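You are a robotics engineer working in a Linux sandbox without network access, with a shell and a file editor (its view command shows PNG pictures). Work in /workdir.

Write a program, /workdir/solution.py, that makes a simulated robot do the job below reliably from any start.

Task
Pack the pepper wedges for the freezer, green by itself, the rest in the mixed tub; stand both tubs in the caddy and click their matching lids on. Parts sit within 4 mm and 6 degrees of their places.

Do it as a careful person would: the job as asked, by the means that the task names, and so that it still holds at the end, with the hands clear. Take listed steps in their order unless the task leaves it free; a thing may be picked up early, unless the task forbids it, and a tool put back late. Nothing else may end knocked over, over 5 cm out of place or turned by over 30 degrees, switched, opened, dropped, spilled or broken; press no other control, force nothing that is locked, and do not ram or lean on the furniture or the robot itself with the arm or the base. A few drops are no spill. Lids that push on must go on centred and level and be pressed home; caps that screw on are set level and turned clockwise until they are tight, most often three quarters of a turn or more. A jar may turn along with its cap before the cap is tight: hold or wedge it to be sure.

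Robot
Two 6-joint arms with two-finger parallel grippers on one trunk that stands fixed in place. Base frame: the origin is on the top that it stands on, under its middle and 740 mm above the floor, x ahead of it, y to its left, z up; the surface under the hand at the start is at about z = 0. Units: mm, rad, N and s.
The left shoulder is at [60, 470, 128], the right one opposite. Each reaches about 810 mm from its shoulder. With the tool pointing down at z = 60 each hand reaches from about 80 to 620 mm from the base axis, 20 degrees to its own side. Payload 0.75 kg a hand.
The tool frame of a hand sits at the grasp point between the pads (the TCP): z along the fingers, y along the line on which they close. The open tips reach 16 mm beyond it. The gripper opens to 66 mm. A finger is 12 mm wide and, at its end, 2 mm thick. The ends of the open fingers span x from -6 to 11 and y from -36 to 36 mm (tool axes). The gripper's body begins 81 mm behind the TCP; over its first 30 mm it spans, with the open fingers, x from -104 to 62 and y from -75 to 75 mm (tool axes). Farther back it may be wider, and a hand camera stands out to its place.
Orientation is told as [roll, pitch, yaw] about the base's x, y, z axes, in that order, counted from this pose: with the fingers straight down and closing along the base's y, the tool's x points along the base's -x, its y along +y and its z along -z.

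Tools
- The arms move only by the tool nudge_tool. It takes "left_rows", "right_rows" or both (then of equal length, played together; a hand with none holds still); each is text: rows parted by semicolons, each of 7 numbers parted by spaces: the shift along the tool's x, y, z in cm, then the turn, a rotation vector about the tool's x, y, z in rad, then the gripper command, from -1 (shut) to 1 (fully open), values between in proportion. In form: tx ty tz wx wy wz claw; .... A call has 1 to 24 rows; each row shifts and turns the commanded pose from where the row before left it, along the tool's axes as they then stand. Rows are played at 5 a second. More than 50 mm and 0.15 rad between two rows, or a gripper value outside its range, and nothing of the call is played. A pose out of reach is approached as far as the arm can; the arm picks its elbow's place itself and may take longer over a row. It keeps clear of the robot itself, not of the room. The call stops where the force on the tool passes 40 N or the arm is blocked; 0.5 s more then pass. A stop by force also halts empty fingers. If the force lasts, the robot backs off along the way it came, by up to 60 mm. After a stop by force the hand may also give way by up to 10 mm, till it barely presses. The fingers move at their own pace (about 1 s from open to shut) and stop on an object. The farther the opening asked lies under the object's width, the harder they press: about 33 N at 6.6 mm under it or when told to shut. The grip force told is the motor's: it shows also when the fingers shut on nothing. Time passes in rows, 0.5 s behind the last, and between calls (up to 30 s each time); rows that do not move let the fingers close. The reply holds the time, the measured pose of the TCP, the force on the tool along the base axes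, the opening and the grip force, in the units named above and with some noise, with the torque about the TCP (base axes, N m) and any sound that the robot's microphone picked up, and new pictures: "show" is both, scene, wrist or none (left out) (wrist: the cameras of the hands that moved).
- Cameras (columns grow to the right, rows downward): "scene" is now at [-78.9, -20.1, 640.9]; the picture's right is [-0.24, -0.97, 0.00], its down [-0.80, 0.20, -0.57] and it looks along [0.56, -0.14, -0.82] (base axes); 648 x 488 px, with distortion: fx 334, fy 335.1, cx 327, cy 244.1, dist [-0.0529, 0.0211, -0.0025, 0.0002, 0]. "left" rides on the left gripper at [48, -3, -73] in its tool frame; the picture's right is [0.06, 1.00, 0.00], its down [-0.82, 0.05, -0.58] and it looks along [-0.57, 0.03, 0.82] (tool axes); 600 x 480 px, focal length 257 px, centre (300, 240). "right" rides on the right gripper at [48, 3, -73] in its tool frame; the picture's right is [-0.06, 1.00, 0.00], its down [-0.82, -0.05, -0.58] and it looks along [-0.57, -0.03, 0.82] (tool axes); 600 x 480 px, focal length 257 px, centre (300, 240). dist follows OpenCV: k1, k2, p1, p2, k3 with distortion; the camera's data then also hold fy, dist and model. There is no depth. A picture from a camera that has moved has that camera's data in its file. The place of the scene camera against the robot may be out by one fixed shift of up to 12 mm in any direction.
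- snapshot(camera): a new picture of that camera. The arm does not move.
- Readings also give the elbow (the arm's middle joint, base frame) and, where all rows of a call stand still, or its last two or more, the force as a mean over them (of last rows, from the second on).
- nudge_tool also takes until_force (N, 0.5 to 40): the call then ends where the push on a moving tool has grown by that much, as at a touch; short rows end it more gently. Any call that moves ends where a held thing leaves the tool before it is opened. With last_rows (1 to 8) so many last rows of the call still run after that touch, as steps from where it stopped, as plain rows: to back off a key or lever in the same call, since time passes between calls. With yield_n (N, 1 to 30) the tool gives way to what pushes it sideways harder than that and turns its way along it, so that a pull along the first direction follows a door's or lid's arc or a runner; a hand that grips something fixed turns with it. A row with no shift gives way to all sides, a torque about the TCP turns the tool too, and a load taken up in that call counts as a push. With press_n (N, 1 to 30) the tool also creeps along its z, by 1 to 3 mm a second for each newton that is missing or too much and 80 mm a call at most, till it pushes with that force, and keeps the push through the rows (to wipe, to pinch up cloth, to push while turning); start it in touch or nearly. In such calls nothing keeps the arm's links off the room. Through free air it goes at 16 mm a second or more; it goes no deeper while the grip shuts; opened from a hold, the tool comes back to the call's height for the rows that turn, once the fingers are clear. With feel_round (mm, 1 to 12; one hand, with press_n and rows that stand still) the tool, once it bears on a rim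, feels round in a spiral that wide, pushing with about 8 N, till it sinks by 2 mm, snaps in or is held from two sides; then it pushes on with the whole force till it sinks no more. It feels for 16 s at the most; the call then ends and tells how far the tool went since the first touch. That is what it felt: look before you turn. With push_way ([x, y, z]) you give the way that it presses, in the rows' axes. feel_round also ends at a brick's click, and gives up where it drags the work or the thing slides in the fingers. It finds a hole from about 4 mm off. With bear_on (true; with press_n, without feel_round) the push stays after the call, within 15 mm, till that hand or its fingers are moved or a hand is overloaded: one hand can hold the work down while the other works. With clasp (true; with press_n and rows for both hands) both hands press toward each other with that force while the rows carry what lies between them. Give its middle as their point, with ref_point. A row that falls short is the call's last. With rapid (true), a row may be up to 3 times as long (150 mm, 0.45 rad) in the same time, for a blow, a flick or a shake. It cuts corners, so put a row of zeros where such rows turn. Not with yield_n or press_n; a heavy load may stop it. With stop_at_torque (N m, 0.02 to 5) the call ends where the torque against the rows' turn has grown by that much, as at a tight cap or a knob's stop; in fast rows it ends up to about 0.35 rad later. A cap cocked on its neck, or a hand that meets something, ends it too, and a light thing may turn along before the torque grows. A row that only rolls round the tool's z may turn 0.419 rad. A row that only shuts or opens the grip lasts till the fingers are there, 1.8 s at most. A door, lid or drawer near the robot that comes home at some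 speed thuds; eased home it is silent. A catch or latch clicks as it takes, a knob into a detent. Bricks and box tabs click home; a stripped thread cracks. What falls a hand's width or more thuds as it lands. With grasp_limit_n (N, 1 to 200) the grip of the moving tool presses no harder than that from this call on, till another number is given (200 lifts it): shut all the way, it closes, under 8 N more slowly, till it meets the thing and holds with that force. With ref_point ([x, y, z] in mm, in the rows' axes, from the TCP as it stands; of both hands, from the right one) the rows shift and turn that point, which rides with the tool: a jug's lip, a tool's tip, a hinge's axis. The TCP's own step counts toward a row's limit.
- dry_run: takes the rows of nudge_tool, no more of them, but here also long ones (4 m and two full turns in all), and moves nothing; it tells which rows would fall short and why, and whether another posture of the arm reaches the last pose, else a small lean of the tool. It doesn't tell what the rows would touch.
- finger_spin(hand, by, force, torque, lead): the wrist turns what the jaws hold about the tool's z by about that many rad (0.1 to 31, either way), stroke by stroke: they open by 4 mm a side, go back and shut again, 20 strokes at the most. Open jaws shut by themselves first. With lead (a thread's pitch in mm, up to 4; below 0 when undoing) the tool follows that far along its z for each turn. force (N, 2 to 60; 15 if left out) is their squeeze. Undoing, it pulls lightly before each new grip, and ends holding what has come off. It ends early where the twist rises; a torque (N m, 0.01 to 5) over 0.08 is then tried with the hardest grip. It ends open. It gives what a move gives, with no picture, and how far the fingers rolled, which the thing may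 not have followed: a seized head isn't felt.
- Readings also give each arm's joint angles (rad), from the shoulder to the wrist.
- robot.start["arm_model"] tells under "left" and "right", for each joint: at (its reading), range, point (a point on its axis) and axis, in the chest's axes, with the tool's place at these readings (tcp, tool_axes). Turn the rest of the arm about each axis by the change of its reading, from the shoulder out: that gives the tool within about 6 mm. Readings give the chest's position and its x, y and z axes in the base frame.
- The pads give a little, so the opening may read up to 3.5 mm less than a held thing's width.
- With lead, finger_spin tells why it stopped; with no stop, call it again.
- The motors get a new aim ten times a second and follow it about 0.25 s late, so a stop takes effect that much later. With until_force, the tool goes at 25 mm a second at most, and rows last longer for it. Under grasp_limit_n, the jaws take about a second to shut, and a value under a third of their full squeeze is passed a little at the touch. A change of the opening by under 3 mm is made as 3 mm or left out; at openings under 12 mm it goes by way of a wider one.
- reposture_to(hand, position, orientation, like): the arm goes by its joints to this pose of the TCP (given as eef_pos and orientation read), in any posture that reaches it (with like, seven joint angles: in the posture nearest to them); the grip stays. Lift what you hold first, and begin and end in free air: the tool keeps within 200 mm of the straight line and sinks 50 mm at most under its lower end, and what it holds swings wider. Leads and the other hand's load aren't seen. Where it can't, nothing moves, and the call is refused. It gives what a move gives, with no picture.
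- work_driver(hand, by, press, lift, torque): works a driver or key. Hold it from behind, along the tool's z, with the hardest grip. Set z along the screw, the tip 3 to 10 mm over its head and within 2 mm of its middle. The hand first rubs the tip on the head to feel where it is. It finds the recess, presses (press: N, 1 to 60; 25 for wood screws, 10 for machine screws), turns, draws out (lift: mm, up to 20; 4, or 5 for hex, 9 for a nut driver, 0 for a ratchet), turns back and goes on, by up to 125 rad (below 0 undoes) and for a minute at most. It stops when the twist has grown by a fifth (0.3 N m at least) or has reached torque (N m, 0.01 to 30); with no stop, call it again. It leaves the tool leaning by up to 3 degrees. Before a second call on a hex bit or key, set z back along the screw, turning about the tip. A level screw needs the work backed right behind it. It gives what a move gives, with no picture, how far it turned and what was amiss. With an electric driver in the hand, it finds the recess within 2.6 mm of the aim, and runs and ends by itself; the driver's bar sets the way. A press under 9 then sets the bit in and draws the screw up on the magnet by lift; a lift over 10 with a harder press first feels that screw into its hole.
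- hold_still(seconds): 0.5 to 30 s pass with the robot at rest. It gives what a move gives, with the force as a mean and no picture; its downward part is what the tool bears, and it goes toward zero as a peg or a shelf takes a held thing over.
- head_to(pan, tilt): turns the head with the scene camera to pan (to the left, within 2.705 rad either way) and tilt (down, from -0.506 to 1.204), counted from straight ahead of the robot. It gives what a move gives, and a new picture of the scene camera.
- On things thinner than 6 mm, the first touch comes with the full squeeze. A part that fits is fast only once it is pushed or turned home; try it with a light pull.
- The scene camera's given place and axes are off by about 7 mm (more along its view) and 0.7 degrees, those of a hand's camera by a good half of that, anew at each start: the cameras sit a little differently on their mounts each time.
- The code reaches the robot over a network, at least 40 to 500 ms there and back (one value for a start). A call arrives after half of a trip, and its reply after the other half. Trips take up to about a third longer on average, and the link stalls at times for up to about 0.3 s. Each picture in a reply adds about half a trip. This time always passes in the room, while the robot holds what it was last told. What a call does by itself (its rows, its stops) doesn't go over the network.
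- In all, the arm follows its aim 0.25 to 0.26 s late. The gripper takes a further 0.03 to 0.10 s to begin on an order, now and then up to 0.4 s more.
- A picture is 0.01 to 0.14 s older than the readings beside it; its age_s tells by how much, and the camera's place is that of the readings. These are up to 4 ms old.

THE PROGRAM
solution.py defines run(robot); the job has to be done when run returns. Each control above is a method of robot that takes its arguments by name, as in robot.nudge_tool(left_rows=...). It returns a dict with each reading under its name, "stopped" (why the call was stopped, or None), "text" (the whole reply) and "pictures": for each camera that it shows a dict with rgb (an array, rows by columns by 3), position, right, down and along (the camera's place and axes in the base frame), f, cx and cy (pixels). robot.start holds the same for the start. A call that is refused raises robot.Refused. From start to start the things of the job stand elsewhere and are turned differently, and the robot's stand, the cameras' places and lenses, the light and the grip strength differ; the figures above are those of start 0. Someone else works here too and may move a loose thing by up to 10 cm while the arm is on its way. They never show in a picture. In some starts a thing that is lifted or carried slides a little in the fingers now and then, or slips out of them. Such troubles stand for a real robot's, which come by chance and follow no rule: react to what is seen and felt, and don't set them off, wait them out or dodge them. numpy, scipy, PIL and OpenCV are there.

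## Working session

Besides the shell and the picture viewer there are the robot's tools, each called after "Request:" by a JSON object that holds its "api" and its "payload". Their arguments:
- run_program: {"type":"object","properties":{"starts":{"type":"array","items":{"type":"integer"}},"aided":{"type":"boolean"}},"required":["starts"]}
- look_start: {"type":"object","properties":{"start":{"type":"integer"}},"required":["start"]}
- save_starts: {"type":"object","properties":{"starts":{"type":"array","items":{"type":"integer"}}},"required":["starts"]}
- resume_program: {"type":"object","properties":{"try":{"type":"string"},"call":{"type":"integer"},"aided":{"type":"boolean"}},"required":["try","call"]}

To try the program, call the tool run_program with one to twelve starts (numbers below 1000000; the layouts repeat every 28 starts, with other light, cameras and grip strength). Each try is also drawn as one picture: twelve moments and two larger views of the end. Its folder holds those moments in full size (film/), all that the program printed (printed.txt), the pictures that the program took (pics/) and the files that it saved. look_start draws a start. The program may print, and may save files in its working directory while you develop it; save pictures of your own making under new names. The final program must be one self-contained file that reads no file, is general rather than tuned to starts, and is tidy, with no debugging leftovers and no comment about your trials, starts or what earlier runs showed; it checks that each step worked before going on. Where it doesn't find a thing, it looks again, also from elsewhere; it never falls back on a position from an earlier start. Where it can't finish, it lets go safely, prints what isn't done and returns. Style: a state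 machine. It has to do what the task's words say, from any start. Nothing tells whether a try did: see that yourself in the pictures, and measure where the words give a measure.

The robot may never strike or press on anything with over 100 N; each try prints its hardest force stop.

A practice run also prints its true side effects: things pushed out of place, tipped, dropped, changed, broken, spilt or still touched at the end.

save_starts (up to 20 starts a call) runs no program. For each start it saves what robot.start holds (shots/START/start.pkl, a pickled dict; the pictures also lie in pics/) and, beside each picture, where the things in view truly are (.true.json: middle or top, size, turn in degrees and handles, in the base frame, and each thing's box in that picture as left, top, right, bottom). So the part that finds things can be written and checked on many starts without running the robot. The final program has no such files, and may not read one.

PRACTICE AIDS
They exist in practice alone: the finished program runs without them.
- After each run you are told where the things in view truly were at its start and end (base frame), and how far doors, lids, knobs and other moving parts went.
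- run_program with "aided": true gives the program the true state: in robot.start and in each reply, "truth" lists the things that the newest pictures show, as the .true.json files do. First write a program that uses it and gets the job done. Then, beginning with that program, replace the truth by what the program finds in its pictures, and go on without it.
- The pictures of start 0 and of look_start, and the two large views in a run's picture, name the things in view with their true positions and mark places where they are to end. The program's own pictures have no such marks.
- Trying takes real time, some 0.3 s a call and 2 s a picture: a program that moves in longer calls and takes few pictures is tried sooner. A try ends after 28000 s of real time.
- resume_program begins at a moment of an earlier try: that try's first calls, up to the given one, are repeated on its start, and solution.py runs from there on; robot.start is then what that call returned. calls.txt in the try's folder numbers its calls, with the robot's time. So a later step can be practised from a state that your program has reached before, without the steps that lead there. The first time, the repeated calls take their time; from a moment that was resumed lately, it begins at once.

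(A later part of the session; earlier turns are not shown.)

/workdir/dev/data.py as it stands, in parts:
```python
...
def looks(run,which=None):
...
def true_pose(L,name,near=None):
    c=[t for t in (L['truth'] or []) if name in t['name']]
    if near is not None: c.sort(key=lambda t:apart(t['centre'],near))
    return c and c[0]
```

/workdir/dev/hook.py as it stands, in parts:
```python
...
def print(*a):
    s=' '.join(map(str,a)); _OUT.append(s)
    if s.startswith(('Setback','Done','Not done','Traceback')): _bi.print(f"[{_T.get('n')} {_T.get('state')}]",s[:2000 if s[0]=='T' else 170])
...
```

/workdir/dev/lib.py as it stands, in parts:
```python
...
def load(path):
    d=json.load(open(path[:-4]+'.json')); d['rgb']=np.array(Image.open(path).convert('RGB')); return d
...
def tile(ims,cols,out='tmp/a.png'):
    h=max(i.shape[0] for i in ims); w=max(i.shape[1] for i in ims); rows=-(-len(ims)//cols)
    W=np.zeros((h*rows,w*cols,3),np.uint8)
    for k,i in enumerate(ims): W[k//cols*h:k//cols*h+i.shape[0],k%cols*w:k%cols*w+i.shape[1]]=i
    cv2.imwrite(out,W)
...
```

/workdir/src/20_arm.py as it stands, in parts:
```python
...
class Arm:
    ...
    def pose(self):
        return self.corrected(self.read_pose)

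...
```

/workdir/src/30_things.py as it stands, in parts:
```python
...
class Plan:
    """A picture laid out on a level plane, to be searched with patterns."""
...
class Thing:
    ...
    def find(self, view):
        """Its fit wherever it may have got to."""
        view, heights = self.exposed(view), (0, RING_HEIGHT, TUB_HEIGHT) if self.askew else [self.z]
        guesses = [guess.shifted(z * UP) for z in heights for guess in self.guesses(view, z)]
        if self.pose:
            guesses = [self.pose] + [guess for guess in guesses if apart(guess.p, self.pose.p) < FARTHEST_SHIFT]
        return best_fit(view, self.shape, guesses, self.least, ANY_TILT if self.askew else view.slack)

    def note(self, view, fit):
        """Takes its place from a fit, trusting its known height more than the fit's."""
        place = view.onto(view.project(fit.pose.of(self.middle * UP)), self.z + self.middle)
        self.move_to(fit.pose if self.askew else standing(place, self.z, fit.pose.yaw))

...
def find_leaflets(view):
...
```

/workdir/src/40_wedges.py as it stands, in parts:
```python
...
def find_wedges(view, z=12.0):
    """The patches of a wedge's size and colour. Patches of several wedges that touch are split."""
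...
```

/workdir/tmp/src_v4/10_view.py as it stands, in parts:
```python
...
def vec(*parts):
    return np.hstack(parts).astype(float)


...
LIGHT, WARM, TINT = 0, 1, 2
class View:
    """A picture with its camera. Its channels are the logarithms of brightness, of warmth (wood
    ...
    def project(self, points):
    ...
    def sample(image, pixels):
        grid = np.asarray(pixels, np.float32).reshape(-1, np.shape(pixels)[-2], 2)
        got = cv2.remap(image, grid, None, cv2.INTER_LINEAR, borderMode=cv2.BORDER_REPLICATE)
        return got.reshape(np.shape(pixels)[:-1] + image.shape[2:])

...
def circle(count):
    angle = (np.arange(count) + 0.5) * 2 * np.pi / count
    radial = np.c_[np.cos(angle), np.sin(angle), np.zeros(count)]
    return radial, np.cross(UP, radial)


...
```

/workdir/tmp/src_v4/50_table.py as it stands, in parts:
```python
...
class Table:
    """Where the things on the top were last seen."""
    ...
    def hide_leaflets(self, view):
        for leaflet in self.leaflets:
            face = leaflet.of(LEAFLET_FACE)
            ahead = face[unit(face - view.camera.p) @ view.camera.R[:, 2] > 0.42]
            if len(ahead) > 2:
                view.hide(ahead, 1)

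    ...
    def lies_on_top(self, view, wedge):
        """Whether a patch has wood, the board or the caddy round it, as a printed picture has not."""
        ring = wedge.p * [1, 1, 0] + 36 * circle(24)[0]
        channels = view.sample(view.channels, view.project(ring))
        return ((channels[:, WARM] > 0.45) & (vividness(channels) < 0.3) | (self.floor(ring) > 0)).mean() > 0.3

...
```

```bash
cd /workdir; cut -c1-220 runs/022_start19/trace.txt | head -52; echo ====; cut -c1-220 runs/022_start21/trace.txt | head -22; grep -n -A14 "^\[32[0-9]\]\|^\[33[0-9]\]" runs/022_start21/trace.txt | cut -c1-170 | head -70; ls runs/022_start21/pics/*scene.png | head -5; ls runs/022_start12/pics/*scene.png | tail -3
```

```text
[0] t=0 survey right 
     1 to [280. 490. 260.] 2 miss [-2.1 -3.1 -1.6] 0.3 lean 0 tw -0.1 F [-2.8, -1.3, -6.3]
     2 to [ 280. -490.  260.] 2 miss [-4.1  2.  -1.4] 0.2 lean 0 tw 0.1 F [2.4, -0.4, -6.7]
     wedges [('m', 485, 170, 6), ('g', 326, 5, 5), ('g', 342, 229, 3), ('g', 235, 8, 7), ('m', 239, 103, 9)] leaflets [array([491.7, 542. ]), array([ 456. , -138.4])]
[3] t=7 measure right 
     4 to [270.9 101.6 135. ] 2 miss [ 1.7  4.5 -3. ] 0.8 lean 0 tw -0.0 F [-7.0, 12.4, -2.3]
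     level tilt [0.4 1.7 0. ] rise -1.4 trust 13 merit 0.74
     sight board True [263.3  92.3   0. ] [-2.7 -3.7] merit 0.74 
     6 to [280. 490. 260.] 2 miss [-3.3 -0.8 -1.9] 0.6 lean 0 tw -0.1 F [-7.7, -1.9, -8.9]
     7 to [ 196.  -161.7  135. ] 2 miss [ 2.6 -1.5 -4.4] 0.7 lean 0 tw -0.0 F [-3.8, -10.0, -2.3]
     level tilt [-0.1 -0.5  0. ] rise -2.7 trust 11 merit 0.59
     sight caddy True [ 195.  -164.9   -0. ] [1.  0.1] merit 0.59 
     9 to [ 252.9 -334.1  135. ] 2 miss [-0.7 -1.1 -0. ] 0.5 lean 0 tw -0.0 F [7.2, 8.0, -0.4]
     level tilt [-1.7  0.6  0. ] rise -0.7 trust 7 merit 0.68
     sight green tub True [ 250.1 -339.7   -0.1] [ 1.1 -3.7] merit 0.68 
     11 to [ 380.5 -301.1  135. ] 2 miss [-0.  -2.4 -1.3] 0.7 lean 0 tw -0.0 F [-12.1, -5.3, -3.3]
     level tilt [-2.   0.8  0. ] rise -0.0 trust 7 merit 0.67
     sight mixed tub True [ 376.6 -307.3   -0.1] [ 0.6 -4.3] merit 0.67 
[12] t=22 survey right 
     13 to [ 280. -490.  260.] 2 miss [-2.  -0.2 -1.3] 0.2 lean 0 tw 0.1 F [0.8, 1.6, -7.1]
     wedges [('m', 476, 161, 12), ('g', 321, -2, 4), ('g', 335, 219, 11), ('g', 231, 1, 0), ('m', 234, 95, 0)] leaflets [array([475.8, 527.7]), array([ 439.6, -147.2])]
[14] t=26 pick_wedge right ('green', array([321.1,  -2.1,  12. ]))
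     15 to [321.1  -2.1 105. ] 2 miss [ 5.4 -1.2 -3.1] 0.6 lean 0 tw -0.0 F [-10.9, -19.8, -3.5]
     level tilt [ 0.2 -0.6  0. ] rise 2.6 trust 6 merit 0.68
     wedge [326.9   0.6  13.8] axis z -0.7 crown z 0.7 misfit 0.4 (array([1.9, 1.6, 2.8]), [-5.0, 27.0])
     17 to [329.8 -16.1  64.6] 2 miss [-0.8 -3.2 -5.5] 0.5 lean 24 tw 0.8 F [8.3, 13.0, -0.3]
     level tilt [ 0.8 -1.3  0. ] rise -1.0 trust 15 merit 0.61
     wedge [325.4  -1.9  14.6] axis z -0.9 crown z 0.5 misfit 0.5 (array([ 0.4, -0.9,  3.6]), [-5.0, 27.0])
     19 to [324.3   4.1  60.5] 2 miss [ 1.  -0.7  0.3] 0.4 lean 0 tw 0.7 F [-10.9, -20.2, -2.4]
     level tilt [ 1.2 -1.1  0. ] rise -2.5 trust 18 merit 0.55
     wedge [325.4  -0.7  14.6] axis z -0.9 crown z 0.5 misfit 0.3 (array([0.4, 0.3, 3.6]), [-5.0, 27.0])
     21 to [328.2 -16.5  64.6] 2 miss [0.4 0.7 2.2] 0.5 lean 24 tw 0.8 F [10.0, 14.8, -2.2]
     level tilt [ 1.  -1.4  0. ] rise -1.3 trust 14 merit 0.69
     wedge [325.6  -2.5  14.6] axis z -0.9 crown z 0.5 misfit 0.5 (array([ 0.6, -1.5,  3.6]), [-5.0, 27.0])
     23 to [326.4  -7.2  39.5] 1 miss [-1.4 -0.2 -3.4] 0.7 lean 24 tw 0.8 F [-8.2, -12.8, 2.7]
     24 to [325.2  -0.4  24. ] 1 miss [0.6 3.  2.6] 0.5 lean 24 tw 0.8 F [-7.2, -11.6, 2.2]
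     25 to [325.    1.2  20.4] 1 miss [1.8 2.4 6.1] 0.9 lean 24 tw 0.8 F [6.3, 5.1, 13.0]
     press (2, 1.2) None moved [-0.5 -0.5 -0.1] F [3.8, 5.0, 5.2]
     grip (0, 6) 32.7
     28 to [325.5   1.6  54.8] 1 miss [ -2.5  -2.7 -10.7] 1.6 lean 24 tw 0.8 F [0.0, -0.4, -7.3]
[28] t=49 drop_wedge right 
     30 to [ 250.  -338.6  125. ] 4 miss [-2.6 -0.1 -2.9] 0.8 lean 0 tw -0.0 F [7.1, 6.7, -1.1]
     level tilt [-1.5  0.8  0. ] rise -1.0 trust 4 merit 0.49
     sight green tub True [ 249.9 -338.5    0.2] [ 0.9 -2.5] merit 0.49 
     32 to [ 239.2 -345.9   83.2] 1 miss [-3.   0.  -3.9] 0.8 lean 0 tw -0.0 F [0.7, 1.5, 6.4]
     33 to [ 239.2 -345.9   45.2] 1 miss [-0.6  0.  -1.7] 0.7 lean 0 tw -0.0 F [1.1, 0.6, 6.0]
     grip (40.4,) 40.5
     35 to [ 239.2 -345.2  123.2] 1 miss [-0.2 -1.1  2. ] 0.6 lean 1 tw -0.0 F [0.4, 0.7, -9.3]
     level tilt [-1.7  0.2  0. ] rise -0.4 trust 6 merit 0.58
     sight green tub True [ 249.6 -338.9   -0.3] [ 0.6 -2.9] merit 0.58 
[36] t=65 pick_wedge right ('green', array([230.6,  -0.4,  12. ]))
     37 to [230.6  -0.4 105. ] 2 miss [-2.2 -0.8 -3.3] 0.8 lean 0 tw -0.0 F [-5.7, -18.0, -3.0]
====
[0] t=0 survey right 
     1 to [280. 490. 260.] 2 miss [-1.1 -0.9 -1.9] 0.2 lean 0 tw -0.1 F [2.2, -1.0, -6.0]
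     2 to [ 280. -490.  260.] 2 miss [-0.9  0.4  0.2] 0.1 lean 0 tw 0.1 F [8.4, 0.6, 4.2]
     wedges [('g', 504, 103, 32), ('m', 497, 140, 15), ('g', 357, 202, 15), ('m', 313, 69, 14)] leaflets [array([552.3, 543. ]), array([550.2, -88.8])]
[3] t=7 measure right 
     4 to [410.9 129.2 135. ] 2 miss [-0.1 -0.7 -3.4] 0.5 lean 0 tw -0.0 F [-11.6, 11.1, -4.1]
     level tilt [-2.7 -1.3  0. ] rise 2.5 trust 7 merit 0.71
     sight board True [397.3 125.3   0. ] [3.3 2.3] merit 0.71 
     6 to [280. 490. 260.] 2 miss [-1.5  0.5 -0.6] 0.1 lean 0 tw -0.1 F [1.7, -0.6, -7.5]
     7 to [338.3 -37.6 135. ] 2 miss [-0.1 -0.3 -3.9] 0.7 lean 0 tw -0.0 F [-11.8, -20.3, -4.5]
     level tilt [ 2.8 -0.9  0. ] rise 0.9 trust 9 merit 0.58
     sight caddy True [329.9 -41.    0. ] [2.9 2. ] merit 0.58 
     9 to [ 241.6 -217.6  135. ] 2 miss [ 1.7 -1.2 -0.1] 0.4 lean 0 tw -0.0 F [6.4, 10.5, 2.4]
     level tilt [2.5 1.8 0. ] rise 0.7 trust 8 merit 0.65
     sight green tub True [ 231.7 -224.5   -0. ] [ 2.7 -2.5] merit 0.65 
     11 to [ 401.3 -260.3  135. ] 2 miss [ 0.9 -0.5 -3.5] 0.4 lean 0 tw -0.0 F [-12.7, -6.9, -4.4]
     level tilt [1.4 1.5 0. ] rise 0.3 trust 8 merit 0.66
     sight mixed tub True [ 390.5 -266.2    0. ] [ 1.5 -3.2] merit 0.66 
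[12] t=24 survey right 
     13 to [ 280. -490.  260.] 2 miss [-0.4  1.5 -0.5] 0.6 lean 0 tw 0.1 F [0.1, 1.1, -7.8]
     wedges [('g', 492, 98, 19), ('g', 346, 198, 3), ('m', 303, 64, 6), ('m', 202, 134, 2)] leaflets [array([539.3, 537.3]), array([539.1, -93.1])]
[14] t=28 pick_wedge left ('green', array([345.5, 197.8,  12. ]))
413:[326] t=654 check_lid right 
414-     327 to [391.  -37.4 135.6] 1 miss [ 0.  -2.5 -3. ] 1.0 lean 8 tw -1.0 F [-3.9, -4.4, -8.7]
415:[328] t=655 survey right 
416-     329 to [ 280. -490.  260.] 2 miss [-1.6  1.4 -3.3] 0.2 lean 0 tw 0.1 F [-0.3, 0.5, -8.9]
417-     wedges [] leaflets [array([539.4, 537.2]), array([ 539.2, -114.4])]
418:[330] t=660 sight_lid right 
419-     331 to [ 309.6 -426.8   95. ] 2 miss [-0.1 -0.9 -1.5] 0.6 lean 0 tw -0.0 F [2.1, 0.1, 6.8]
420-     level tilt [ 2.6 -0.4  0. ] rise 1.9 trust 1 merit 0.82
421-     sight mixed tub's lid True [ 266.2 -464.4    0.6] [ 3.2 -2.4] merit 0.82 
422:[332] t=663 sight_tub right 
423-     333 to [279.8 -35.6 107.1] 2 miss [-0.9 -1.3 -4.2] 0.9 lean 0 tw -1.1 F [-8.0, -18.5, -4.0]
424-     sight mixed tub True [276.2 -35.8   2.9] [3.2 0.2] merit 0.68 
425:[334] t=666 pick_lid right 
426-     335 to [ 266.6 -467.4   73.1] 3 miss [-1.3  0.3 -1.8] 0.3 lean 0 tw -1.4 F [-0.9, 1.8, 3.6]
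427-     level tilt [2.1 0.2 0. ] rise 1.7 trust 3 merit 0.85
428-     sight mixed tub's lid True [ 239.5 -482.7   -0.1] [-2.5 -3.7] merit 0.85 
429-Setback: the mixed tub's lid is not where it was
430:[336] t=671 recover right 
431-     grip (41.9,) 42.0
432-     338 to [ 264.9 -467.2   94.7] 1 miss [-0.8 -0.1  1.2] 0.4 lean 0 tw -1.4 F [-0.3, 1.2, -8.8]
433:[338] t=674 survey right 
434-     339 to [ 280. -490.  260.] 2 miss [-0.1  0.1 -1.2] 0.3 lean 0 tw 0.1 F [-8.7, 1.5, -8.7]
435-     wedges [] leaflets [array([539.5, 537.3]), array([ 539.1, -114.4])]
436-[340] t=679 sight_lid right 
437-     341 to [ 241.8 -480.7   95. ] 2 miss [-0.1 -0.3 -1.3] 0.1 lean 0 tw -0.0 F [1.3, -1.1, 6.9]
438-     level tilt [ 1.6 -0.2  0. ] rise 1.6 trust 3 merit 0.84
439-     sight mixed tub's lid True [ 241.2 -483.9   -0.1] [-0.8 -4.9] merit 0.84 
440-[342] t=682 sight_tub right 
441-     343 to [279.3 -37.1 107.4] 2 miss [ 1.3 -1.1 -3.4] 0.9 lean 0 tw -1.1 F [-7.6, -17.7, -3.9]
442-     sight mixed tub True [276.1 -35.5   2.9] [3.1 0.5] merit 0.70 
443-[344] t=686 pick_lid right 
444-     345 to [ 241.6 -486.9   72.4] 3 miss [-1.3  1.2 -2.2] 0.5 lean 0 tw -1.3 F [0.7, 1.0, 6.3]
445-     level tilt [ 2.8 -0.5  0. ] rise 2.0 trust 3 merit 0.88
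446-     sight mixed tub's lid True [ 239.5 -482.4   -0.4] [-2.5 -3.4] merit 0.88 
447-     347 to [ 240.  -485.4   50.1] 1 miss [-0.3  0.6 -0.9] 0.2 lean 0 tw -1.3 F [1.9, -0.8, 6.3]
runs/022_start21/pics/000_scene.png
runs/022_start21/pics/004_scene.png
runs/022_start21/pics/018_scene.png
runs/022_start21/pics/047_scene.png
runs/022_start21/pics/097_scene.png
runs/022_start12/pics/318_scene.png
runs/022_start12/pics/350_scene.png
runs/022_start12/pics/351_scene.png
```

```bash
cd /workdir; cut -c1-200 runs/022_start19/trace.txt | sed -n 52,66p; python3 - <<'E'
exec(open('/workdir/dev/data.py').read())
run='runs/022_start19'
for L in looks(run)[:22]:
    t=true_pose(L,'small white')
    print(L['no'],L['n'],L['state'],L['side'],t and (t['centre'],t['yaw']))
ims=[]
for f,c in (('runs/022_start21/pics/018_scene.png',(130,130,430,370)),('runs/022_start21/pics/047_scene.png',(130,130,430,370)),('runs/022_start12/pics/350_scene.png',(200,130,500,370)),('runs/022_start12/pics/351_scene.png',(100,130,400,370))):
    im=cv2.imread(f)[c[1]:c[3],c[0]:c[2]]; ims.append(cv2.resize(im,None,fx=2.5,fy=2.5,interpolation=cv2.INTER_CUBIC))
tile(ims,2)
E
```

```text
     37 to [230.6  -0.4 105. ] 2 miss [-2.2 -0.8 -3.3] 0.8 lean 0 tw -0.0 F [-5.7, -18.0, -3.0]
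     level tilt [ 0.5 -1.9  0. ] rise -2.8 trust 7 merit 0.68
     wedge [231.5   3.6  12. ] axis z 0.0 crown z 0.9 misfit 0.3 (array([0.5, 1.6, 1. ]), [-1.0, 23.0])
     39 to [231.7   5.5  62.5] 2 miss [-0.5 -0.8 -1.9] 0.3 lean 0 tw 0.3 F [1.1, 3.3, 5.2]
     level tilt [ 0.3 -1.6  0. ] rise -1.1 trust 17 merit 0.63
     wedge [232.3   6.8   6.9] axis z 0.0 crown z 1.0 misfit 0.4 (array([ 1.3,  4.8, -4.1]), [-1.0, 23.0])
     41 to [232.5   9.7  41.5] 1 miss [ 0.2 -2.  -4.8] 0.8 lean 0 tw 0.3 F [-3.4, -8.9, 2.2]
     42 to [232.5   9.7  24.5] 1 miss [ 1.   0.4 -1.6] 0.4 lean 0 tw 0.3 F [1.5, 3.2, 3.8]
     43 to [232.5   9.7  20.5] 1 miss [0.7 0.3 1.4] 0.3 lean 0 tw 0.3 F [0.0, -0.4, 2.7]
     grip (0, 6) 25.1
     45 to [232.3   9.8  49.1] 1 miss [0.7 1.6 3.6] 0.3 lean 0 tw 0.3 F [-1.1, -0.9, -8.4]
[45] t=79 drop_wedge right 
     47 to [ 249.6 -338.9  125. ] 4 miss [-1.2  1.8  1.3] 0.8 lean 0 tw -0.0 F [-0.6, 1.8, -7.7]
     level tilt [-1.5  0.8  0. ] rise -1.3 trust 5 merit 0.51
     sight green tub True [ 250.1 -339.2    0.4] [ 1.1 -3.2] merit 0.51 
4 3 survey scene []
6 5 measure left ([266.0, 96.0, 5.0], -96.0)
10 8 measure right ([266.0, 96.0, 5.0], -96.0)
13 10 measure right []
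15 12 measure right []
17 14 survey scene []
19 16 pick_wedge right ([266.0, 96.0, 5.0], -96.0)
22 18 pick_wedge right ([266.0, 96.0, 5.0], -96.0)
24 20 pick_wedge right ([266.0, 96.0, 5.0], -96.0)
26 22 pick_wedge right ([266.0, 96.0, 5.0], -96.0)
38 31 drop_wedge right []
44 36 drop_wedge right []
47 38 pick_wedge right ([266.0, 96.0, 5.0], -96.0)
49 40 pick_wedge right ([266.0, 96.0, 5.0], -96.0)
60 48 drop_wedge right []
66 53 drop_wedge right []
70 56 pick_wedge left ([266.0, 96.0, 5.0], -96.0)
72 58 pick_wedge left ([266.0, 96.0, 5.0], -96.0)
103 83 survey scene []
105 85 pick_wedge right ([267.0, 91.0, 5.0], -95.0)
107 87 pick_wedge right ([267.0, 91.0, 5.0], -95.0)
117 95 drop_wedge right []
```

View /workdir/tmp/a.png

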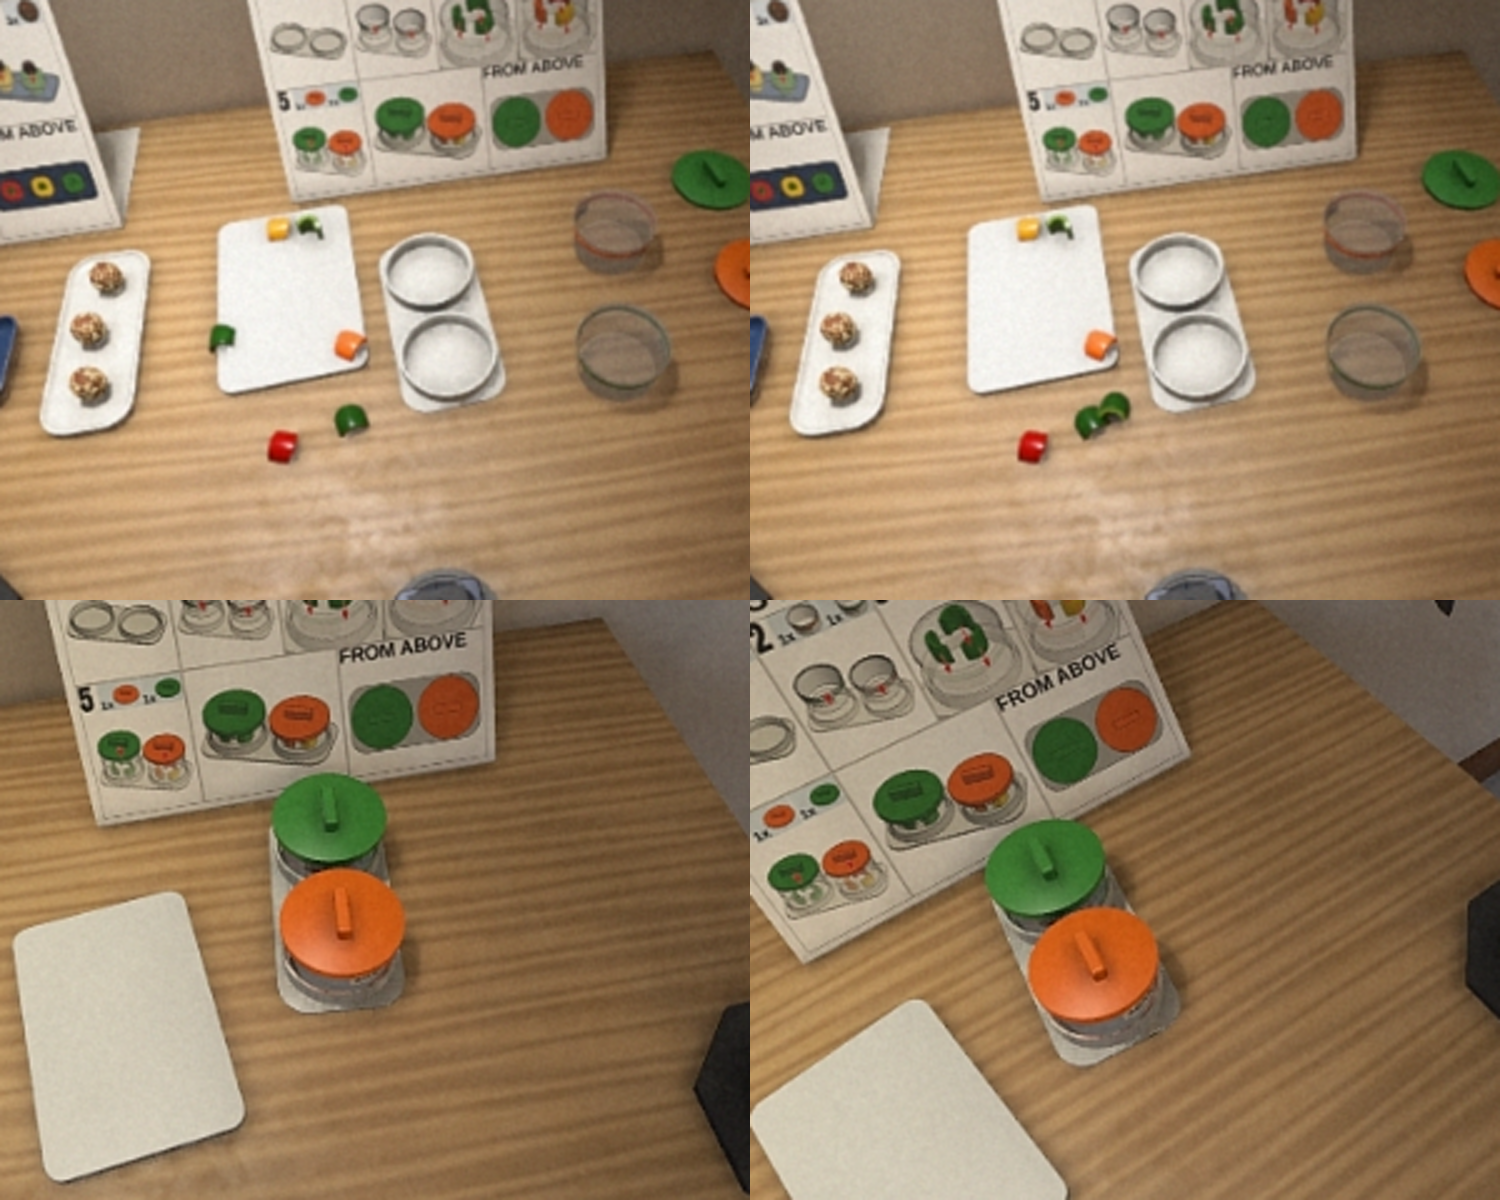

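```bash
cd /workdir; cat > dev/t_ontop.py <<'E'
exec(open('/workdir/dev/data.py').read())
def ringw(v,w):
    ring=w.p*[1,1,0]+36*circle(24)[0]; ch=v.sample(v.channels,v.project(ring)); return ch
for f in ('runs/022_start21/pics/004_scene.png','runs/022_start21/pics/018_scene.png','runs/022_start21/pics/047_scene.png'):
    v=View(load(f)); tb=Table([vec(60,470,128),vec(60,-470,128)]); tb.leaflets=find_leaflets(v); tb.hide_leaflets(v)
    for th in tb.things:
        fit=th.find(v)
        if fit: th.note(v,fit)
    print(f,[ (t.name,t.pose and t.pose.p[:2]) for t in tb.things])
    for w in find_wedges(v):
        ch=ringw(v,w); print('  ',w.colour,w.p[:2],'area %.0f across %.0f'%(w.area,w.across),'on top',tb.lies_on_top(v,w),'warm',np.percentile(ch[:,WARM],[10,50,70,90]))
E
python3 dev/t_ontop.py
```

```text
runs/022_start21/pics/004_scene.png [('board', array([410.91, 129.16])), ('caddy', array([338.33, -37.59])), ('green tub', array([ 241.62, -217.61])), ('mixed tub', array([ 401.32, -260.26])), ("green tub's lid", array([ 484.84, -428.89])), ("mixed tub's lid", array([ 319.1 , -420.43]))]
   green [504.15 103.44] area 122 across 16 on top True warm [0.04 0.05 0.26 0.75]
   mixed [496.89 140.36] area 114 across 15 on top True warm [0.03 0.04 0.14 0.44]
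   green [356.84 202.48] area 429 across 27 on top True warm [0.02 0.05 0.5  0.53]
   mixed [312.68  69.05] area 141 across 17 on top True warm [0.03 0.36 0.48 0.49]
   green [230.46  69.49] area 588 across 31 on top False warm [0.41 0.43 0.45 0.47]
   mixed [213.12 138.74] area 642 across 32 on top False warm [0.38 0.44 0.45 0.47]
runs/022_start21/pics/018_scene.png [('board', array([410.75, 129.2 ])), ('caddy', array([338.32, -37.44])), ('green tub', array([ 241.35, -217.65])), ('mixed tub', array([ 401.47, -260.35])), ("green tub's lid", array([ 484.94, -428.68])), ("mixed tub's lid", array([ 318.59, -420.67]))]
   green [503.48 103.03] area 136 across 16 on top True warm [0.04 0.05 0.22 0.73]
   green [356.9  202.48] area 429 across 27 on top True warm [0.02 0.04 0.49 0.54]
   mixed [313.27  68.91] area 167 across 19 on top True warm [0.03 0.34 0.47 0.5 ]
   green [230.41  69.49] area 588 across 31 on top False warm [0.41 0.44 0.45 0.46]
   mixed [213.18 138.73] area 642 across 32 on top True warm [0.38 0.45 0.45 0.47]
runs/022_start21/pics/047_scene.png [('board', array([410.85, 129.3 ])), ('caddy', array([338.36, -37.53])), ('green tub', array([ 241.02, -217.65])), ('mixed tub', array([ 401.62, -259.96])), ("green tub's lid", array([ 484.73, -429.46])), ("mixed tub's lid", array([ 318.92, -420.4 ]))]
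   green [503.47 102.27] area 155 across 16 on top True warm [0.04 0.05 0.22 0.71]
   mixed [496.97 140.36] area 114 across 15 on top True warm [0.02 0.04 0.14 0.42]
   mixed [312.44  69.1 ] area 145 across 17 on top True warm [0.03 0.37 0.48 0.5 ]
   green [241.29  54.24] area 581 across 31 on top False warm [0.4  0.44 0.46 0.51]
   green [230.03  80.96] area 559 across 30 on top False warm [0.4  0.44 0.46 0.57]
   mixed [213.18 138.73] area 642 across 32 on top False warm [0.38 0.44 0.45 0.48]
```

Request:
{"api": "save_starts", "payload": {"starts": [1008,1009,1010,1011,1012,1013,1014,1015,1016,1017,1018,1019,1020,1021,1022,1023,1024,1025,1026,1027]}}

```text
shots/1008: start.pkl, pics/000_scene.true.json, pics/000_right.true.json, pics/000_left.true.json
shots/1009: start.pkl, pics/000_scene.true.json, pics/000_right.true.json, pics/000_left.true.json
shots/1010: start.pkl, pics/000_scene.true.json, pics/000_right.true.json, pics/000_left.true.json
shots/1011: start.pkl, pics/000_scene.true.json, pics/000_right.true.json, pics/000_left.true.json
shots/1012: start.pkl, pics/000_scene.true.json, pics/000_right.true.json, pics/000_left.true.json
shots/1013: start.pkl, pics/000_scene.true.json, pics/000_right.true.json, pics/000_left.true.json
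shots/1014: start.pkl, pics/000_scene.true.json, pics/000_right.true.json, pics/000_left.true.json
shots/1015: start.pkl, pics/000_scene.true.json, pics/000_right.true.json, pics/000_left.true.json
shots/1016: start.pkl, pics/000_scene.true.json, pics/000_right.true.json, pics/000_left.true.json
shots/1017: start.pkl, pics/000_scene.true.json, pics/000_right.true.json, pics/000_left.true.json
shots/1018: start.pkl, pics/000_scene.true.json, pics/000_right.true.json, pics/000_left.true.json
shots/1019: start.pkl, pics/000_scene.true.json, pics/000_right.true.json, pics/000_left.true.json
shots/1020: start.pkl, pics/000_scene.true.json, pics/000_right.true.json, pics/000_left.true.json
shots/1021: start.pkl, pics/000_scene.true.json, pics/000_right.true.json, pics/000_left.true.json
shots/1022: start.pkl, pics/000_scene.true.json, pics/000_right.true.json, pics/000_left.true.json
shots/1023: start.pkl, pics/000_scene.true.json, pics/000_right.true.json, pics/000_left.true.json
shots/1024: start.pkl, pics/000_scene.true.json, pics/000_right.true.json, pics/000_left.true.json
shots/1025: start.pkl, pics/000_scene.true.json, pics/000_right.true.json, pics/000_left.true.json
shots/1026: start.pkl, pics/000_scene.true.json, pics/000_right.true.json, pics/000_left.true.json
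shots/1027: start.pkl, pics/000_scene.true.json, pics/000_right.true.json, pics/000_left.true.json
```

Request:
{"api": "save_starts", "payload": {"starts": [1028,1029,1030,1031,1032,1033,1034,1035,1036,1037,1038,1039,1040,1041,1042,1043,1044,1045,1046,1047]}}

```text
shots/1028: start.pkl, pics/000_scene.true.json, pics/000_right.true.json, pics/000_left.true.json
shots/1029: start.pkl, pics/000_scene.true.json, pics/000_right.true.json, pics/000_left.true.json
shots/1030: start.pkl, pics/000_scene.true.json, pics/000_right.true.json, pics/000_left.true.json
shots/1031: start.pkl, pics/000_scene.true.json, pics/000_right.true.json, pics/000_left.true.json
shots/1032: start.pkl, pics/000_scene.true.json, pics/000_right.true.json, pics/000_left.true.json
shots/1033: start.pkl, pics/000_scene.true.json, pics/000_right.true.json, pics/000_left.true.json
shots/1034: start.pkl, pics/000_scene.true.json, pics/000_right.true.json, pics/000_left.true.json
shots/1035: start.pkl, pics/000_scene.true.json, pics/000_right.true.json, pics/000_left.true.json
shots/1036: start.pkl, pics/000_scene.true.json, pics/000_right.true.json, pics/000_left.true.json
shots/1037: start.pkl, pics/000_scene.true.json, pics/000_right.true.json, pics/000_left.true.json
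shots/1038: start.pkl, pics/000_scene.true.json, pics/000_right.true.json, pics/000_left.true.json
shots/1039: start.pkl, pics/000_scene.true.json, pics/000_right.true.json, pics/000_left.true.json
shots/1040: start.pkl, pics/000_scene.true.json, pics/000_right.true.json, pics/000_left.true.json
shots/1041: start.pkl, pics/000_scene.true.json, pics/000_right.true.json, pics/000_left.true.json
shots/1042: start.pkl, pics/000_scene.true.json, pics/000_right.true.json, pics/000_left.true.json
shots/1043: start.pkl, pics/000_scene.true.json, pics/000_right.true.json, pics/000_left.true.json
shots/1044: start.pkl, pics/000_scene.true.json, pics/000_right.true.json, pics/000_left.true.json
shots/1045: start.pkl, pics/000_scene.true.json, pics/000_right.true.json, pics/000_left.true.json
shots/1046: start.pkl, pics/000_scene.true.json, pics/000_right.true.json, pics/000_left.true.json
shots/1047: start.pkl, pics/000_scene.true.json, pics/000_right.true.json, pics/000_left.true.json
```

```bash
cd /workdir; ls shots | tr '\n' ' '; cat dev/t_survey.py; python3 -c "
import json;d=json.load(open('shots/21/pics/000_scene.true.json'));print(d.keys());print(d['things'][3])"
```

```text
0 1 10 1008 1009 1010 1011 1012 1013 1014 1015 1016 1017 1018 1019 1020 1021 1022 1023 1024 1025 1026 1027 1028 1029 1030 1031 1032 1033 1034 1035 1036 1037 1038 1039 1040 1041 1042 1043 1044 1045 1046 1047 11 12 13 14 15 16 17 18 19 2 20 21 22 23 24 25 26 27 3 4 5 6 7 8 9 # offline: the survey's perception on the 28 start pictures (arms not parked there)
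from lib import *
import time
for s in range(28):
    T=json.load(open(f'shots/{s}/pics/000_scene.true.json'))['things']; v=View(load(f'shots/{s}/pics/000_scene.png')); t0=time.time()
    tb=Table([vec(60,470,128),vec(60,-470,128)]); L=find_leaflets(v); tb.leaflets=L; tb.hide_leaflets(v); out=[]
    for th,nm in zip(tb.things,('board','caddy','green pepper tub','mixed pepper tub','tub lid','tub lid')):
        f=th.find(v)
        if f:
            th.note(v,f); out.append('%.2f/%.0f'%(f.merit,min([apart(t['centre'],th.pose.p) for t in T if nm in t['name']]+[999])))
        else: out.append('----')
    W=tb.loose_wedges(v); W2=[w for w in W if tb.lies_on_top(v,w)]; TW=[t for t in T if 'wedge' in t['name']]
    d=[(min(TW,key=lambda t:apart(t['centre'],w.p)),w) for w in W2]
    print(s,len(L),*out,len(TW),len(W2),*['%.0f%s'%(apart(t['centre'],w.p),'' if ('green' in t['name'])==(w.colour==GREEN) else 'X') for t,w in d],'%.1fs'%(time.time()-t0))
dict_keys(['time_s', 'things'])
{'name': 'green pepper wedge', 'centre': [220.0, 65.0, 8.0], 'size': [34.0, 15.0, 26.0], 'yaw': 103.0, 'tilt': 90, 'foot_top_z': [0.0, 15.0], 'box': [272, 236, 287, 249]}
```

```bash
cd /workdir; cat > dev/t_colour.py <<'E'
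"""colour statistics of wood, white and wedges in the start pictures of all cameras"""
from lib import *
S=sorted(int(s) for s in os.listdir('shots'))
for s in S:
    row=[]
    for cam in ('scene','left','right'):
        T=json.load(open(f'shots/{s}/pics/000_{cam}.true.json'))['things']; v=View(load(f'shots/{s}/pics/000_{cam}.png'))
        pl=Plan(v,0,[[120,-500],[440,250]],6); w=pl.channels[...,WARM][pl.known]; t=pl.channels[...,TINT][pl.known]; l=pl.channels[...,LIGHT][pl.known]
        wood=(w>0.28)&(np.abs(t)<0.2)&(l>3.9); white=(w<0.25)&(l>4.7)
        o=f'{cam[0]} wood %.2f %.2f %.2f t%.2f white %.2f'%(*np.percentile(w[wood],[5,50,98]),np.median(t[wood]),np.median(w[white]) if white.any() else 9)
        for col in ('yellow','orange'):
            for th in T:
                if th['name']==col+' pepper wedge':
                    px=v.project(vec(th['centre'])+[0,0,3]); b=th['box']; c=v.channels[b[1]:b[3]+1,b[0]:b[2]+1].reshape(-1,3)
                    if len(c)>20: o+=f' {col[0]} %.2f %.2f'%(np.percentile(c[:,WARM],60),np.percentile(c[:,WARM],90))
        row.append(o.ljust(66))
    print(s,s%28,*row[:2],sep='|')
E
python3 dev/t_colour.py
```

```text
Traceback (most recent call last):
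  File "/workdir/dev/t_colour.py", line 14, in <module>
    px=v.project(vec(th['centre'])+[0,0,3]); b=th['box']; c=v.channels[b[1]:b[3]+1,b[0]:b[2]+1].reshape(-1,3)
                                               ~~^^^^^^^
KeyError: 'box'
```

```bash
cd /workdir; sed -i "s/if th\['name'\]==col+' pepper wedge':/if th['name']==col+' pepper wedge' and 'box' in th:/" dev/t_colour.py; python3 dev/t_colour.py
```

```text
0|0|s wood 0.37 0.69 0.85 t-0.01 white 0.17 y 1.36 2.27 o 1.54 2.98   |l wood 0.57 0.68 0.78 t-0.02 white 0.13 y 2.19 3.37 o 0.67 1.97   
1|1|s wood 0.36 0.65 1.82 t0.03 white 0.16 y 1.55 2.16 o 1.61 2.27    |l wood 0.32 0.62 0.75 t0.00 white 0.14 y 2.91 3.60 o 2.99 3.46    
2|2|s wood 0.31 0.79 1.36 t0.00 white 0.23 y 1.50 3.13 o 1.81 3.09    |l wood 0.30 0.76 0.87 t-0.01 white 0.21 y 2.13 3.42 o 1.82 3.52   
3|3|s wood 0.38 0.60 1.02 t0.02 white 0.11 y 0.86 1.92 o 1.01 2.25    |l wood 0.47 0.61 0.74 t0.01 white 0.10 y 1.71 3.10 o 2.09 3.19    
4|4|s wood 0.31 0.74 1.77 t0.01 white 0.24 y 1.11 2.71 o 1.27 3.01    |l wood 0.29 0.69 0.86 t0.00 white 0.24 y 1.54 3.44 o 2.18 3.59    
5|5|s wood 0.37 0.69 1.29 t0.02 white 0.14 o 1.26 2.48                |l wood 0.30 0.75 0.99 t0.02 white 0.17 y 1.66 3.38 o 2.52 3.60    
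6|6|s wood 0.41 0.67 0.98 t0.02 white 0.18 y 0.86 1.63 o 1.57 2.91    |l wood 0.44 0.65 0.78 t-0.05 white 0.13 y 0.96 1.92 o 2.45 3.36   
7|7|s wood 0.41 0.61 0.76 t-0.02 white 0.13 y 0.66 1.36 o 1.18 2.53   |l wood 0.38 0.61 0.75 t-0.04 white 0.12 y 0.92 2.03 o 1.71 3.60   
8|8|s wood 0.44 0.65 1.69 t0.03 white 0.18 y 1.30 2.18 o 1.36 2.92    |l wood 0.54 0.65 0.76 t0.00 white 0.14 y 1.84 3.28 o 1.98 3.32    
9|9|s wood 0.39 0.58 0.95 t0.01 white 0.12 y 1.54 2.44 o 1.14 2.51    |l wood 0.47 0.59 0.72 t0.02 white 0.11 y 1.61 3.05 o 1.76 3.36    
10|10|s wood 0.38 0.69 1.85 t0.02 white 0.19 y 1.29 1.63 o 1.52 2.25    |l wood 0.29 0.74 0.87 t0.02 white 0.22 y 1.83 2.96                
11|11|s wood 0.37 0.72 2.00 t0.01 white 0.20 y 1.49 1.97 o 1.53 2.37    |l wood 0.56 0.68 0.80 t-0.02 white 0.15 y 1.85 3.08 o 2.02 3.21   
12|12|s wood 0.39 0.67 1.78 t-0.02 white 0.16 y 1.69 2.47 o 1.55 3.08   |l wood 0.52 0.65 0.77 t-0.00 white 0.17 y 2.07 3.14 o 1.67 3.30   
13|13|s wood 0.37 0.63 1.77 t0.03 white 0.11 y 1.26 1.82 o 1.05 2.45    |l wood 0.50 0.60 0.72 t0.02 white 0.08 y 2.20 3.37 o 1.90 3.12    
14|14|s wood 0.42 0.66 1.97 t0.03 white 0.14 y 0.95 1.47 o 1.59 2.28    |l wood 0.39 0.53 0.68 t-0.01 white 0.03 y 1.24 1.62 o 2.81 3.25   
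15|15|s wood 0.37 0.59 0.87 t0.03 white 0.11 y 1.55 2.13 o 1.04 2.34    |l wood 0.38 0.49 0.63 t0.01 white 0.03 y 1.92 3.29 o 2.50 3.59    
16|16|s wood 0.37 0.67 1.87 t0.04 white 0.16 y 1.22 1.67 o 0.93 2.17    |l wood 0.40 0.69 0.80 t-0.00 white 0.15 o 2.47 3.53               
17|17|s wood 0.40 0.55 1.59 t0.02 white 0.05 y 1.35 2.58 o 1.08 2.44    |l wood 0.48 0.57 0.66 t0.01 white 0.05 y 1.93 3.54 o 2.86 3.09    
18|18|s wood 0.37 0.62 1.87 t-0.02 white 0.11 y 0.96 1.59 o 1.47 2.79   |l wood 0.48 0.62 0.74 t-0.01 white 0.13 y 2.02 3.44 o 2.08 3.35   
19|19|s wood 0.38 0.69 1.72 t-0.03 white 0.18 y 1.11 1.54 o 0.98 1.75   |l wood 0.37 0.72 0.85 t-0.03 white 0.18 y 1.18 1.57 o 1.43 2.65   
20|20|s wood 0.38 0.68 1.92 t-0.01 white 0.14 y 1.17 1.83 o 1.44 2.43   |l wood 0.54 0.72 0.80 t-0.05 white 0.17 y 2.02 3.23 o 2.11 2.99   
21|21|s wood 0.35 0.57 1.82 t0.01 white 0.07 y 0.80 1.35 o 0.93 2.23    |l wood 0.37 0.56 0.69 t-0.02 white 0.06 y 1.23 2.47 o 2.30 3.08   
22|22|s wood 0.37 0.67 1.83 t0.00 white 0.14 y 1.18 2.64 o 1.39 2.39    |l wood 0.55 0.69 0.80 t0.00 white 0.16 y 2.51 3.60 o 2.97 3.54    
23|23|s wood 0.34 0.57 2.10 t0.00 white 0.07 y 0.82 1.56 o 1.38 3.13    |l wood 0.47 0.60 0.73 t-0.03 white 0.10 y 1.13 2.24 o 1.69 3.48   
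24|24|s wood 0.38 0.72 1.95 t-0.01 white 0.23 y 1.25 1.87 o 1.67 2.96   |l wood 0.30 0.68 0.83 t-0.01 white 0.22 y 1.21 2.52 o 2.80 3.29   
25|25|s wood 0.37 0.66 2.00 t0.01 white 0.16 y 1.19 2.23 o 1.24 2.68    |l wood 0.42 0.67 0.78 t0.00 white 0.18 y 2.12 3.01 o 1.87 3.26    
26|26|s wood 0.40 0.68 1.97 t-0.02 white 0.15 y 1.26 1.88 o 1.59 2.47   |l wood 0.52 0.74 0.84 t-0.02 white 0.18 y 1.72 2.58 o 2.21 3.04   
27|27|s wood 0.39 0.62 0.99 t0.02 white 0.11 y 1.01 2.09 o 1.33 2.15    |l wood 0.38 0.58 0.73 t0.01 white 0.08 y 1.27 2.07 o 1.44 2.64    
1008|0|s wood 0.42 0.65 1.94 t0.00 white 0.14 y 1.11 1.85 o 1.36 2.99    |l wood 0.53 0.69 0.78 t0.02 white 0.16 y 2.19 3.52                
1009|1|s wood 0.41 0.69 1.82 t0.01 white 0.21 y 1.43 1.86 o 1.74 2.56    |l wood 0.36 0.65 0.82 t-0.01 white 0.20 y 1.51 2.45 o 2.83 3.31   
1010|2|s wood 0.37 0.66 1.69 t0.01 white 0.15 y 1.48 3.20 o 1.75 2.88    |l wood 0.28 0.79 0.91 t0.02 white 0.24 y 1.74 3.45 o 2.10 3.14    
1011|3|s wood 0.35 0.61 0.86 t0.00 white 0.12 y 0.73 1.42 o 0.73 1.67    |l wood 0.43 0.71 0.83 t0.03 white 0.19 y 1.41 2.19 o 1.62 3.16    
1012|4|s wood 0.39 0.66 1.70 t0.01 white 0.18 y 1.16 2.63 o 1.35 2.78    |l wood 0.49 0.58 0.69 t-0.06 white 0.08 y 1.10 3.06 o 2.03 3.21   
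1013|5|s wood 0.48 0.60 1.42 t-0.02 white 0.12 y 1.24 2.63 o 1.22 2.93   |l wood 0.49 0.63 0.74 t-0.03 white 0.12 y 1.55 3.41 o 2.49 3.56   
1014|6|s wood 0.37 0.69 1.64 t0.01 white 0.17 y 1.43 2.30 o 1.39 3.08    |l wood 0.53 0.70 0.79 t-0.01 white 0.16 y 2.40 3.62 o 2.77 3.59   
1015|7|s wood 0.37 0.62 0.78 t0.01 white 0.11 y 1.05 2.18 o 1.52 2.50    |l wood 0.37 0.62 0.72 t0.01 white 0.11 y 1.16 2.54 o 1.86 3.05    
1016|8|s wood 0.38 0.72 1.05 t-0.01 white 0.21 y 0.97 1.59 o 1.45 2.95   |l wood 0.42 0.72 0.84 t-0.03 white 0.21 y 1.39 2.67 o 1.83 3.33   
1017|9|s wood 0.40 0.62 1.20 t-0.01 white 0.14 y 1.11 1.76 o 0.73 1.55   |l wood 0.43 0.68 0.82 t-0.02 white 0.16 o 1.08 1.93               
1018|10|s wood 0.43 0.67 1.96 t-0.02 white 0.17 y 1.00 1.24 o 1.37 2.01   |l wood 0.47 0.65 0.80 t-0.01 white 0.20 y 1.02 1.55               
1019|11|s wood 0.35 0.68 1.58 t0.00 white 0.15 y 1.39 1.81 o 1.39 2.28    |l wood 0.50 0.64 0.78 t-0.01 white 0.12 y 2.66 3.62 o 2.36 3.06   
1020|12|s wood 0.34 0.57 1.41 t0.00 white 0.06 y 1.46 2.26 o 1.54 2.56    |l wood 0.46 0.63 0.79 t0.05 white 0.17 y 2.12 3.39 o 1.00 3.26    
1021|13|s wood 0.37 0.61 1.91 t0.03 white 0.08 y 1.26 2.03 o 1.52 2.81    |l wood 0.46 0.58 0.71 t0.03 white 0.07 y 2.26 3.34 o 2.06 3.16    
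1022|14|s wood 0.38 0.63 1.93 t0.01 white 0.12 y 1.06 2.04 o 1.59 2.19    |l wood 0.44 0.58 0.71 t-0.01 white 0.06 y 1.54 3.37 o 3.07 3.25   
1023|15|s wood 0.33 0.50 1.68 t0.04 white 0.03 y 1.22 1.56 o 0.94 2.06    |l wood 0.34 0.43 0.57 t0.01 white -0.02 y 1.57 3.04 o 2.45 3.50   
1024|16|s wood 0.34 0.59 1.75 t0.00 white 0.10 y 0.91 1.44 o 1.07 2.14    |l wood 0.47 0.60 0.72 t-0.01 white 0.06 y 1.15 1.40 o 2.19 3.29   
1025|17|s wood 0.42 0.64 1.60 t-0.01 white 0.12 y 2.00 3.43 o 1.81 3.01   |l wood 0.54 0.65 0.75 t0.00 white 0.11 y 2.23 3.45 o 3.07 3.21    
1026|18|s wood 0.38 0.65 1.92 t0.05 white 0.16 y 1.16 1.80 o 1.45 2.90    |l wood 0.46 0.59 0.70 t-0.02 white 0.10 y 1.75 3.38 o 1.61 3.33   
1027|19|s wood 0.38 0.71 0.87 t-0.03 white 0.20 y 1.38 1.88 o 1.26 3.02   |l wood 0.60 0.74 0.84 t-0.04 white 0.21 y 1.39 1.88 o 2.72 3.29   
1028|20|s wood 0.38 0.69 1.81 t0.00 white 0.18 y 1.36 2.13 o 1.34 2.80    |l wood 0.45 0.73 0.81 t0.01 white 0.20 y 1.74 2.94 o 1.36 2.84    
1029|21|s wood 0.44 0.73 2.01 t0.03 white 0.22 y 1.21 1.89 o 1.27 2.60    |l wood 0.42 0.71 0.82 t0.03 white 0.20 y 1.90 3.01 o 2.36 3.18    
1030|22|s wood 0.36 0.59 1.97 t0.03 white 0.05 y 1.35 2.19 o 2.14 3.18    |l wood 0.37 0.50 0.62 t0.01 white -0.02 y 1.71 3.00               
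1031|23|s wood 0.33 0.76 1.10 t0.01 white 0.22 y 1.44 2.29 o 1.37 2.99    |l wood 0.57 0.71 0.80 t-0.03 white 0.12 y 2.65 3.40 o 1.62 3.48   
1032|24|s wood 0.35 0.62 1.76 t-0.02 white 0.10 y 1.37 2.46 o 1.69 3.10   |l wood 0.31 0.72 0.84 t0.03 white 0.22 y 1.75 3.28 o 2.75 3.49    
1033|25|s wood 0.36 0.74 0.96 t0.07 white 0.23 y 1.79 2.74 o 1.56 2.91    |l wood 0.42 0.68 0.80 t-0.01 white 0.18 y 2.10 3.19 o 2.14 3.45   
1034|26|s wood 0.39 0.66 0.84 t-0.01 white 0.13 y 1.49 1.96 o 1.55 2.47   |l wood 0.40 0.62 0.74 t-0.02 white 0.07 y 2.22 3.16 o 2.11 2.89   
1035|27|s wood 0.40 0.69 1.64 t-0.00 white 0.18 y 1.12 2.19 o 1.08 2.43   |l wood 0.53 0.57 0.63 t-0.08 white 0.08                           
1036|0|s wood 0.40 0.63 1.74 t-0.02 white 0.12 y 0.95 1.94 o 1.58 3.06   |l wood 0.56 0.69 0.79 t-0.01 white 0.16 y 1.67 3.06 o 0.58 1.80   
1037|1|s wood 0.35 0.56 1.70 t0.01 white 0.07 y 1.22 1.65 o 1.43 2.03    |l wood 0.37 0.47 0.63 t-0.01 white 0.02 y 1.61 2.70 o 2.77 3.41   
1038|2|s wood 0.39 0.71 1.75 t-0.00 white 0.19 y 1.19 2.76 o 1.25 2.37   |l wood 0.44 0.68 0.79 t0.00 white 0.17 y 1.81 3.60 o 1.62 3.51    
1039|3|s wood 0.41 0.55 1.58 t-0.05 white 0.05 y 1.05 2.11 o 1.21 2.53   |l wood 0.53 0.63 0.72 t-0.04 white 0.12 y 2.62 3.32 o 2.76 3.18   
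1040|4|s wood 0.35 0.58 1.59 t-0.01 white 0.08 y 0.83 2.18 o 1.05 2.70   |l wood 0.39 0.65 0.78 t0.02 white 0.18 y 1.31 3.33 o 2.16 3.41    
1041|5|s wood 0.41 0.71 1.61 t0.00 white 0.19 y 0.63 1.14 o 0.90 1.18    |l wood 0.41 0.70 0.85 t-0.02 white 0.08 y 1.00 1.82 o 0.97 1.36   
1042|6|s wood 0.34 0.73 1.25 t0.03 white 0.22 y 1.36 2.25 o 1.81 2.88    |l wood 0.29 0.45 0.94 t0.03 white 0.25 y 2.24 3.33 o 2.72 3.18    
1043|7|s wood 0.44 0.56 0.72 t-0.02 white 0.10 y 1.05 2.49 o 1.28 2.52   |l wood 0.37 0.67 0.76 t-0.02 white 0.14 y 1.41 3.41 o 2.03 3.16   
1044|8|s wood 0.37 0.64 0.82 t0.01 white 0.13 y 1.09 2.08 o 1.27 2.61    |l wood 0.55 0.68 0.81 t0.01 white 0.16 y 1.74 3.10 o 1.81 3.25    
1045|9|s wood 0.36 0.70 0.89 t0.04 white 0.21 y 1.39 2.27 o 1.05 2.42    |l wood 0.58 0.70 0.82 t0.01 white 0.20 y 0.67 1.27 o 2.10 3.39    
1046|10|s wood 0.41 0.70 2.12 t-0.00 white 0.20 y 1.37 1.95 o 1.43 2.15   |l wood 0.44 0.62 0.77 t-0.04 white 0.16 y 1.54 2.60               
1047|11|s wood 0.38 0.72 1.91 t0.01 white 0.19 y 1.45 1.85 o 1.51 2.65    |l wood 0.33 0.68 0.78 t-0.02 white 0.15 y 1.84 2.81 o 2.33 3.28   
```

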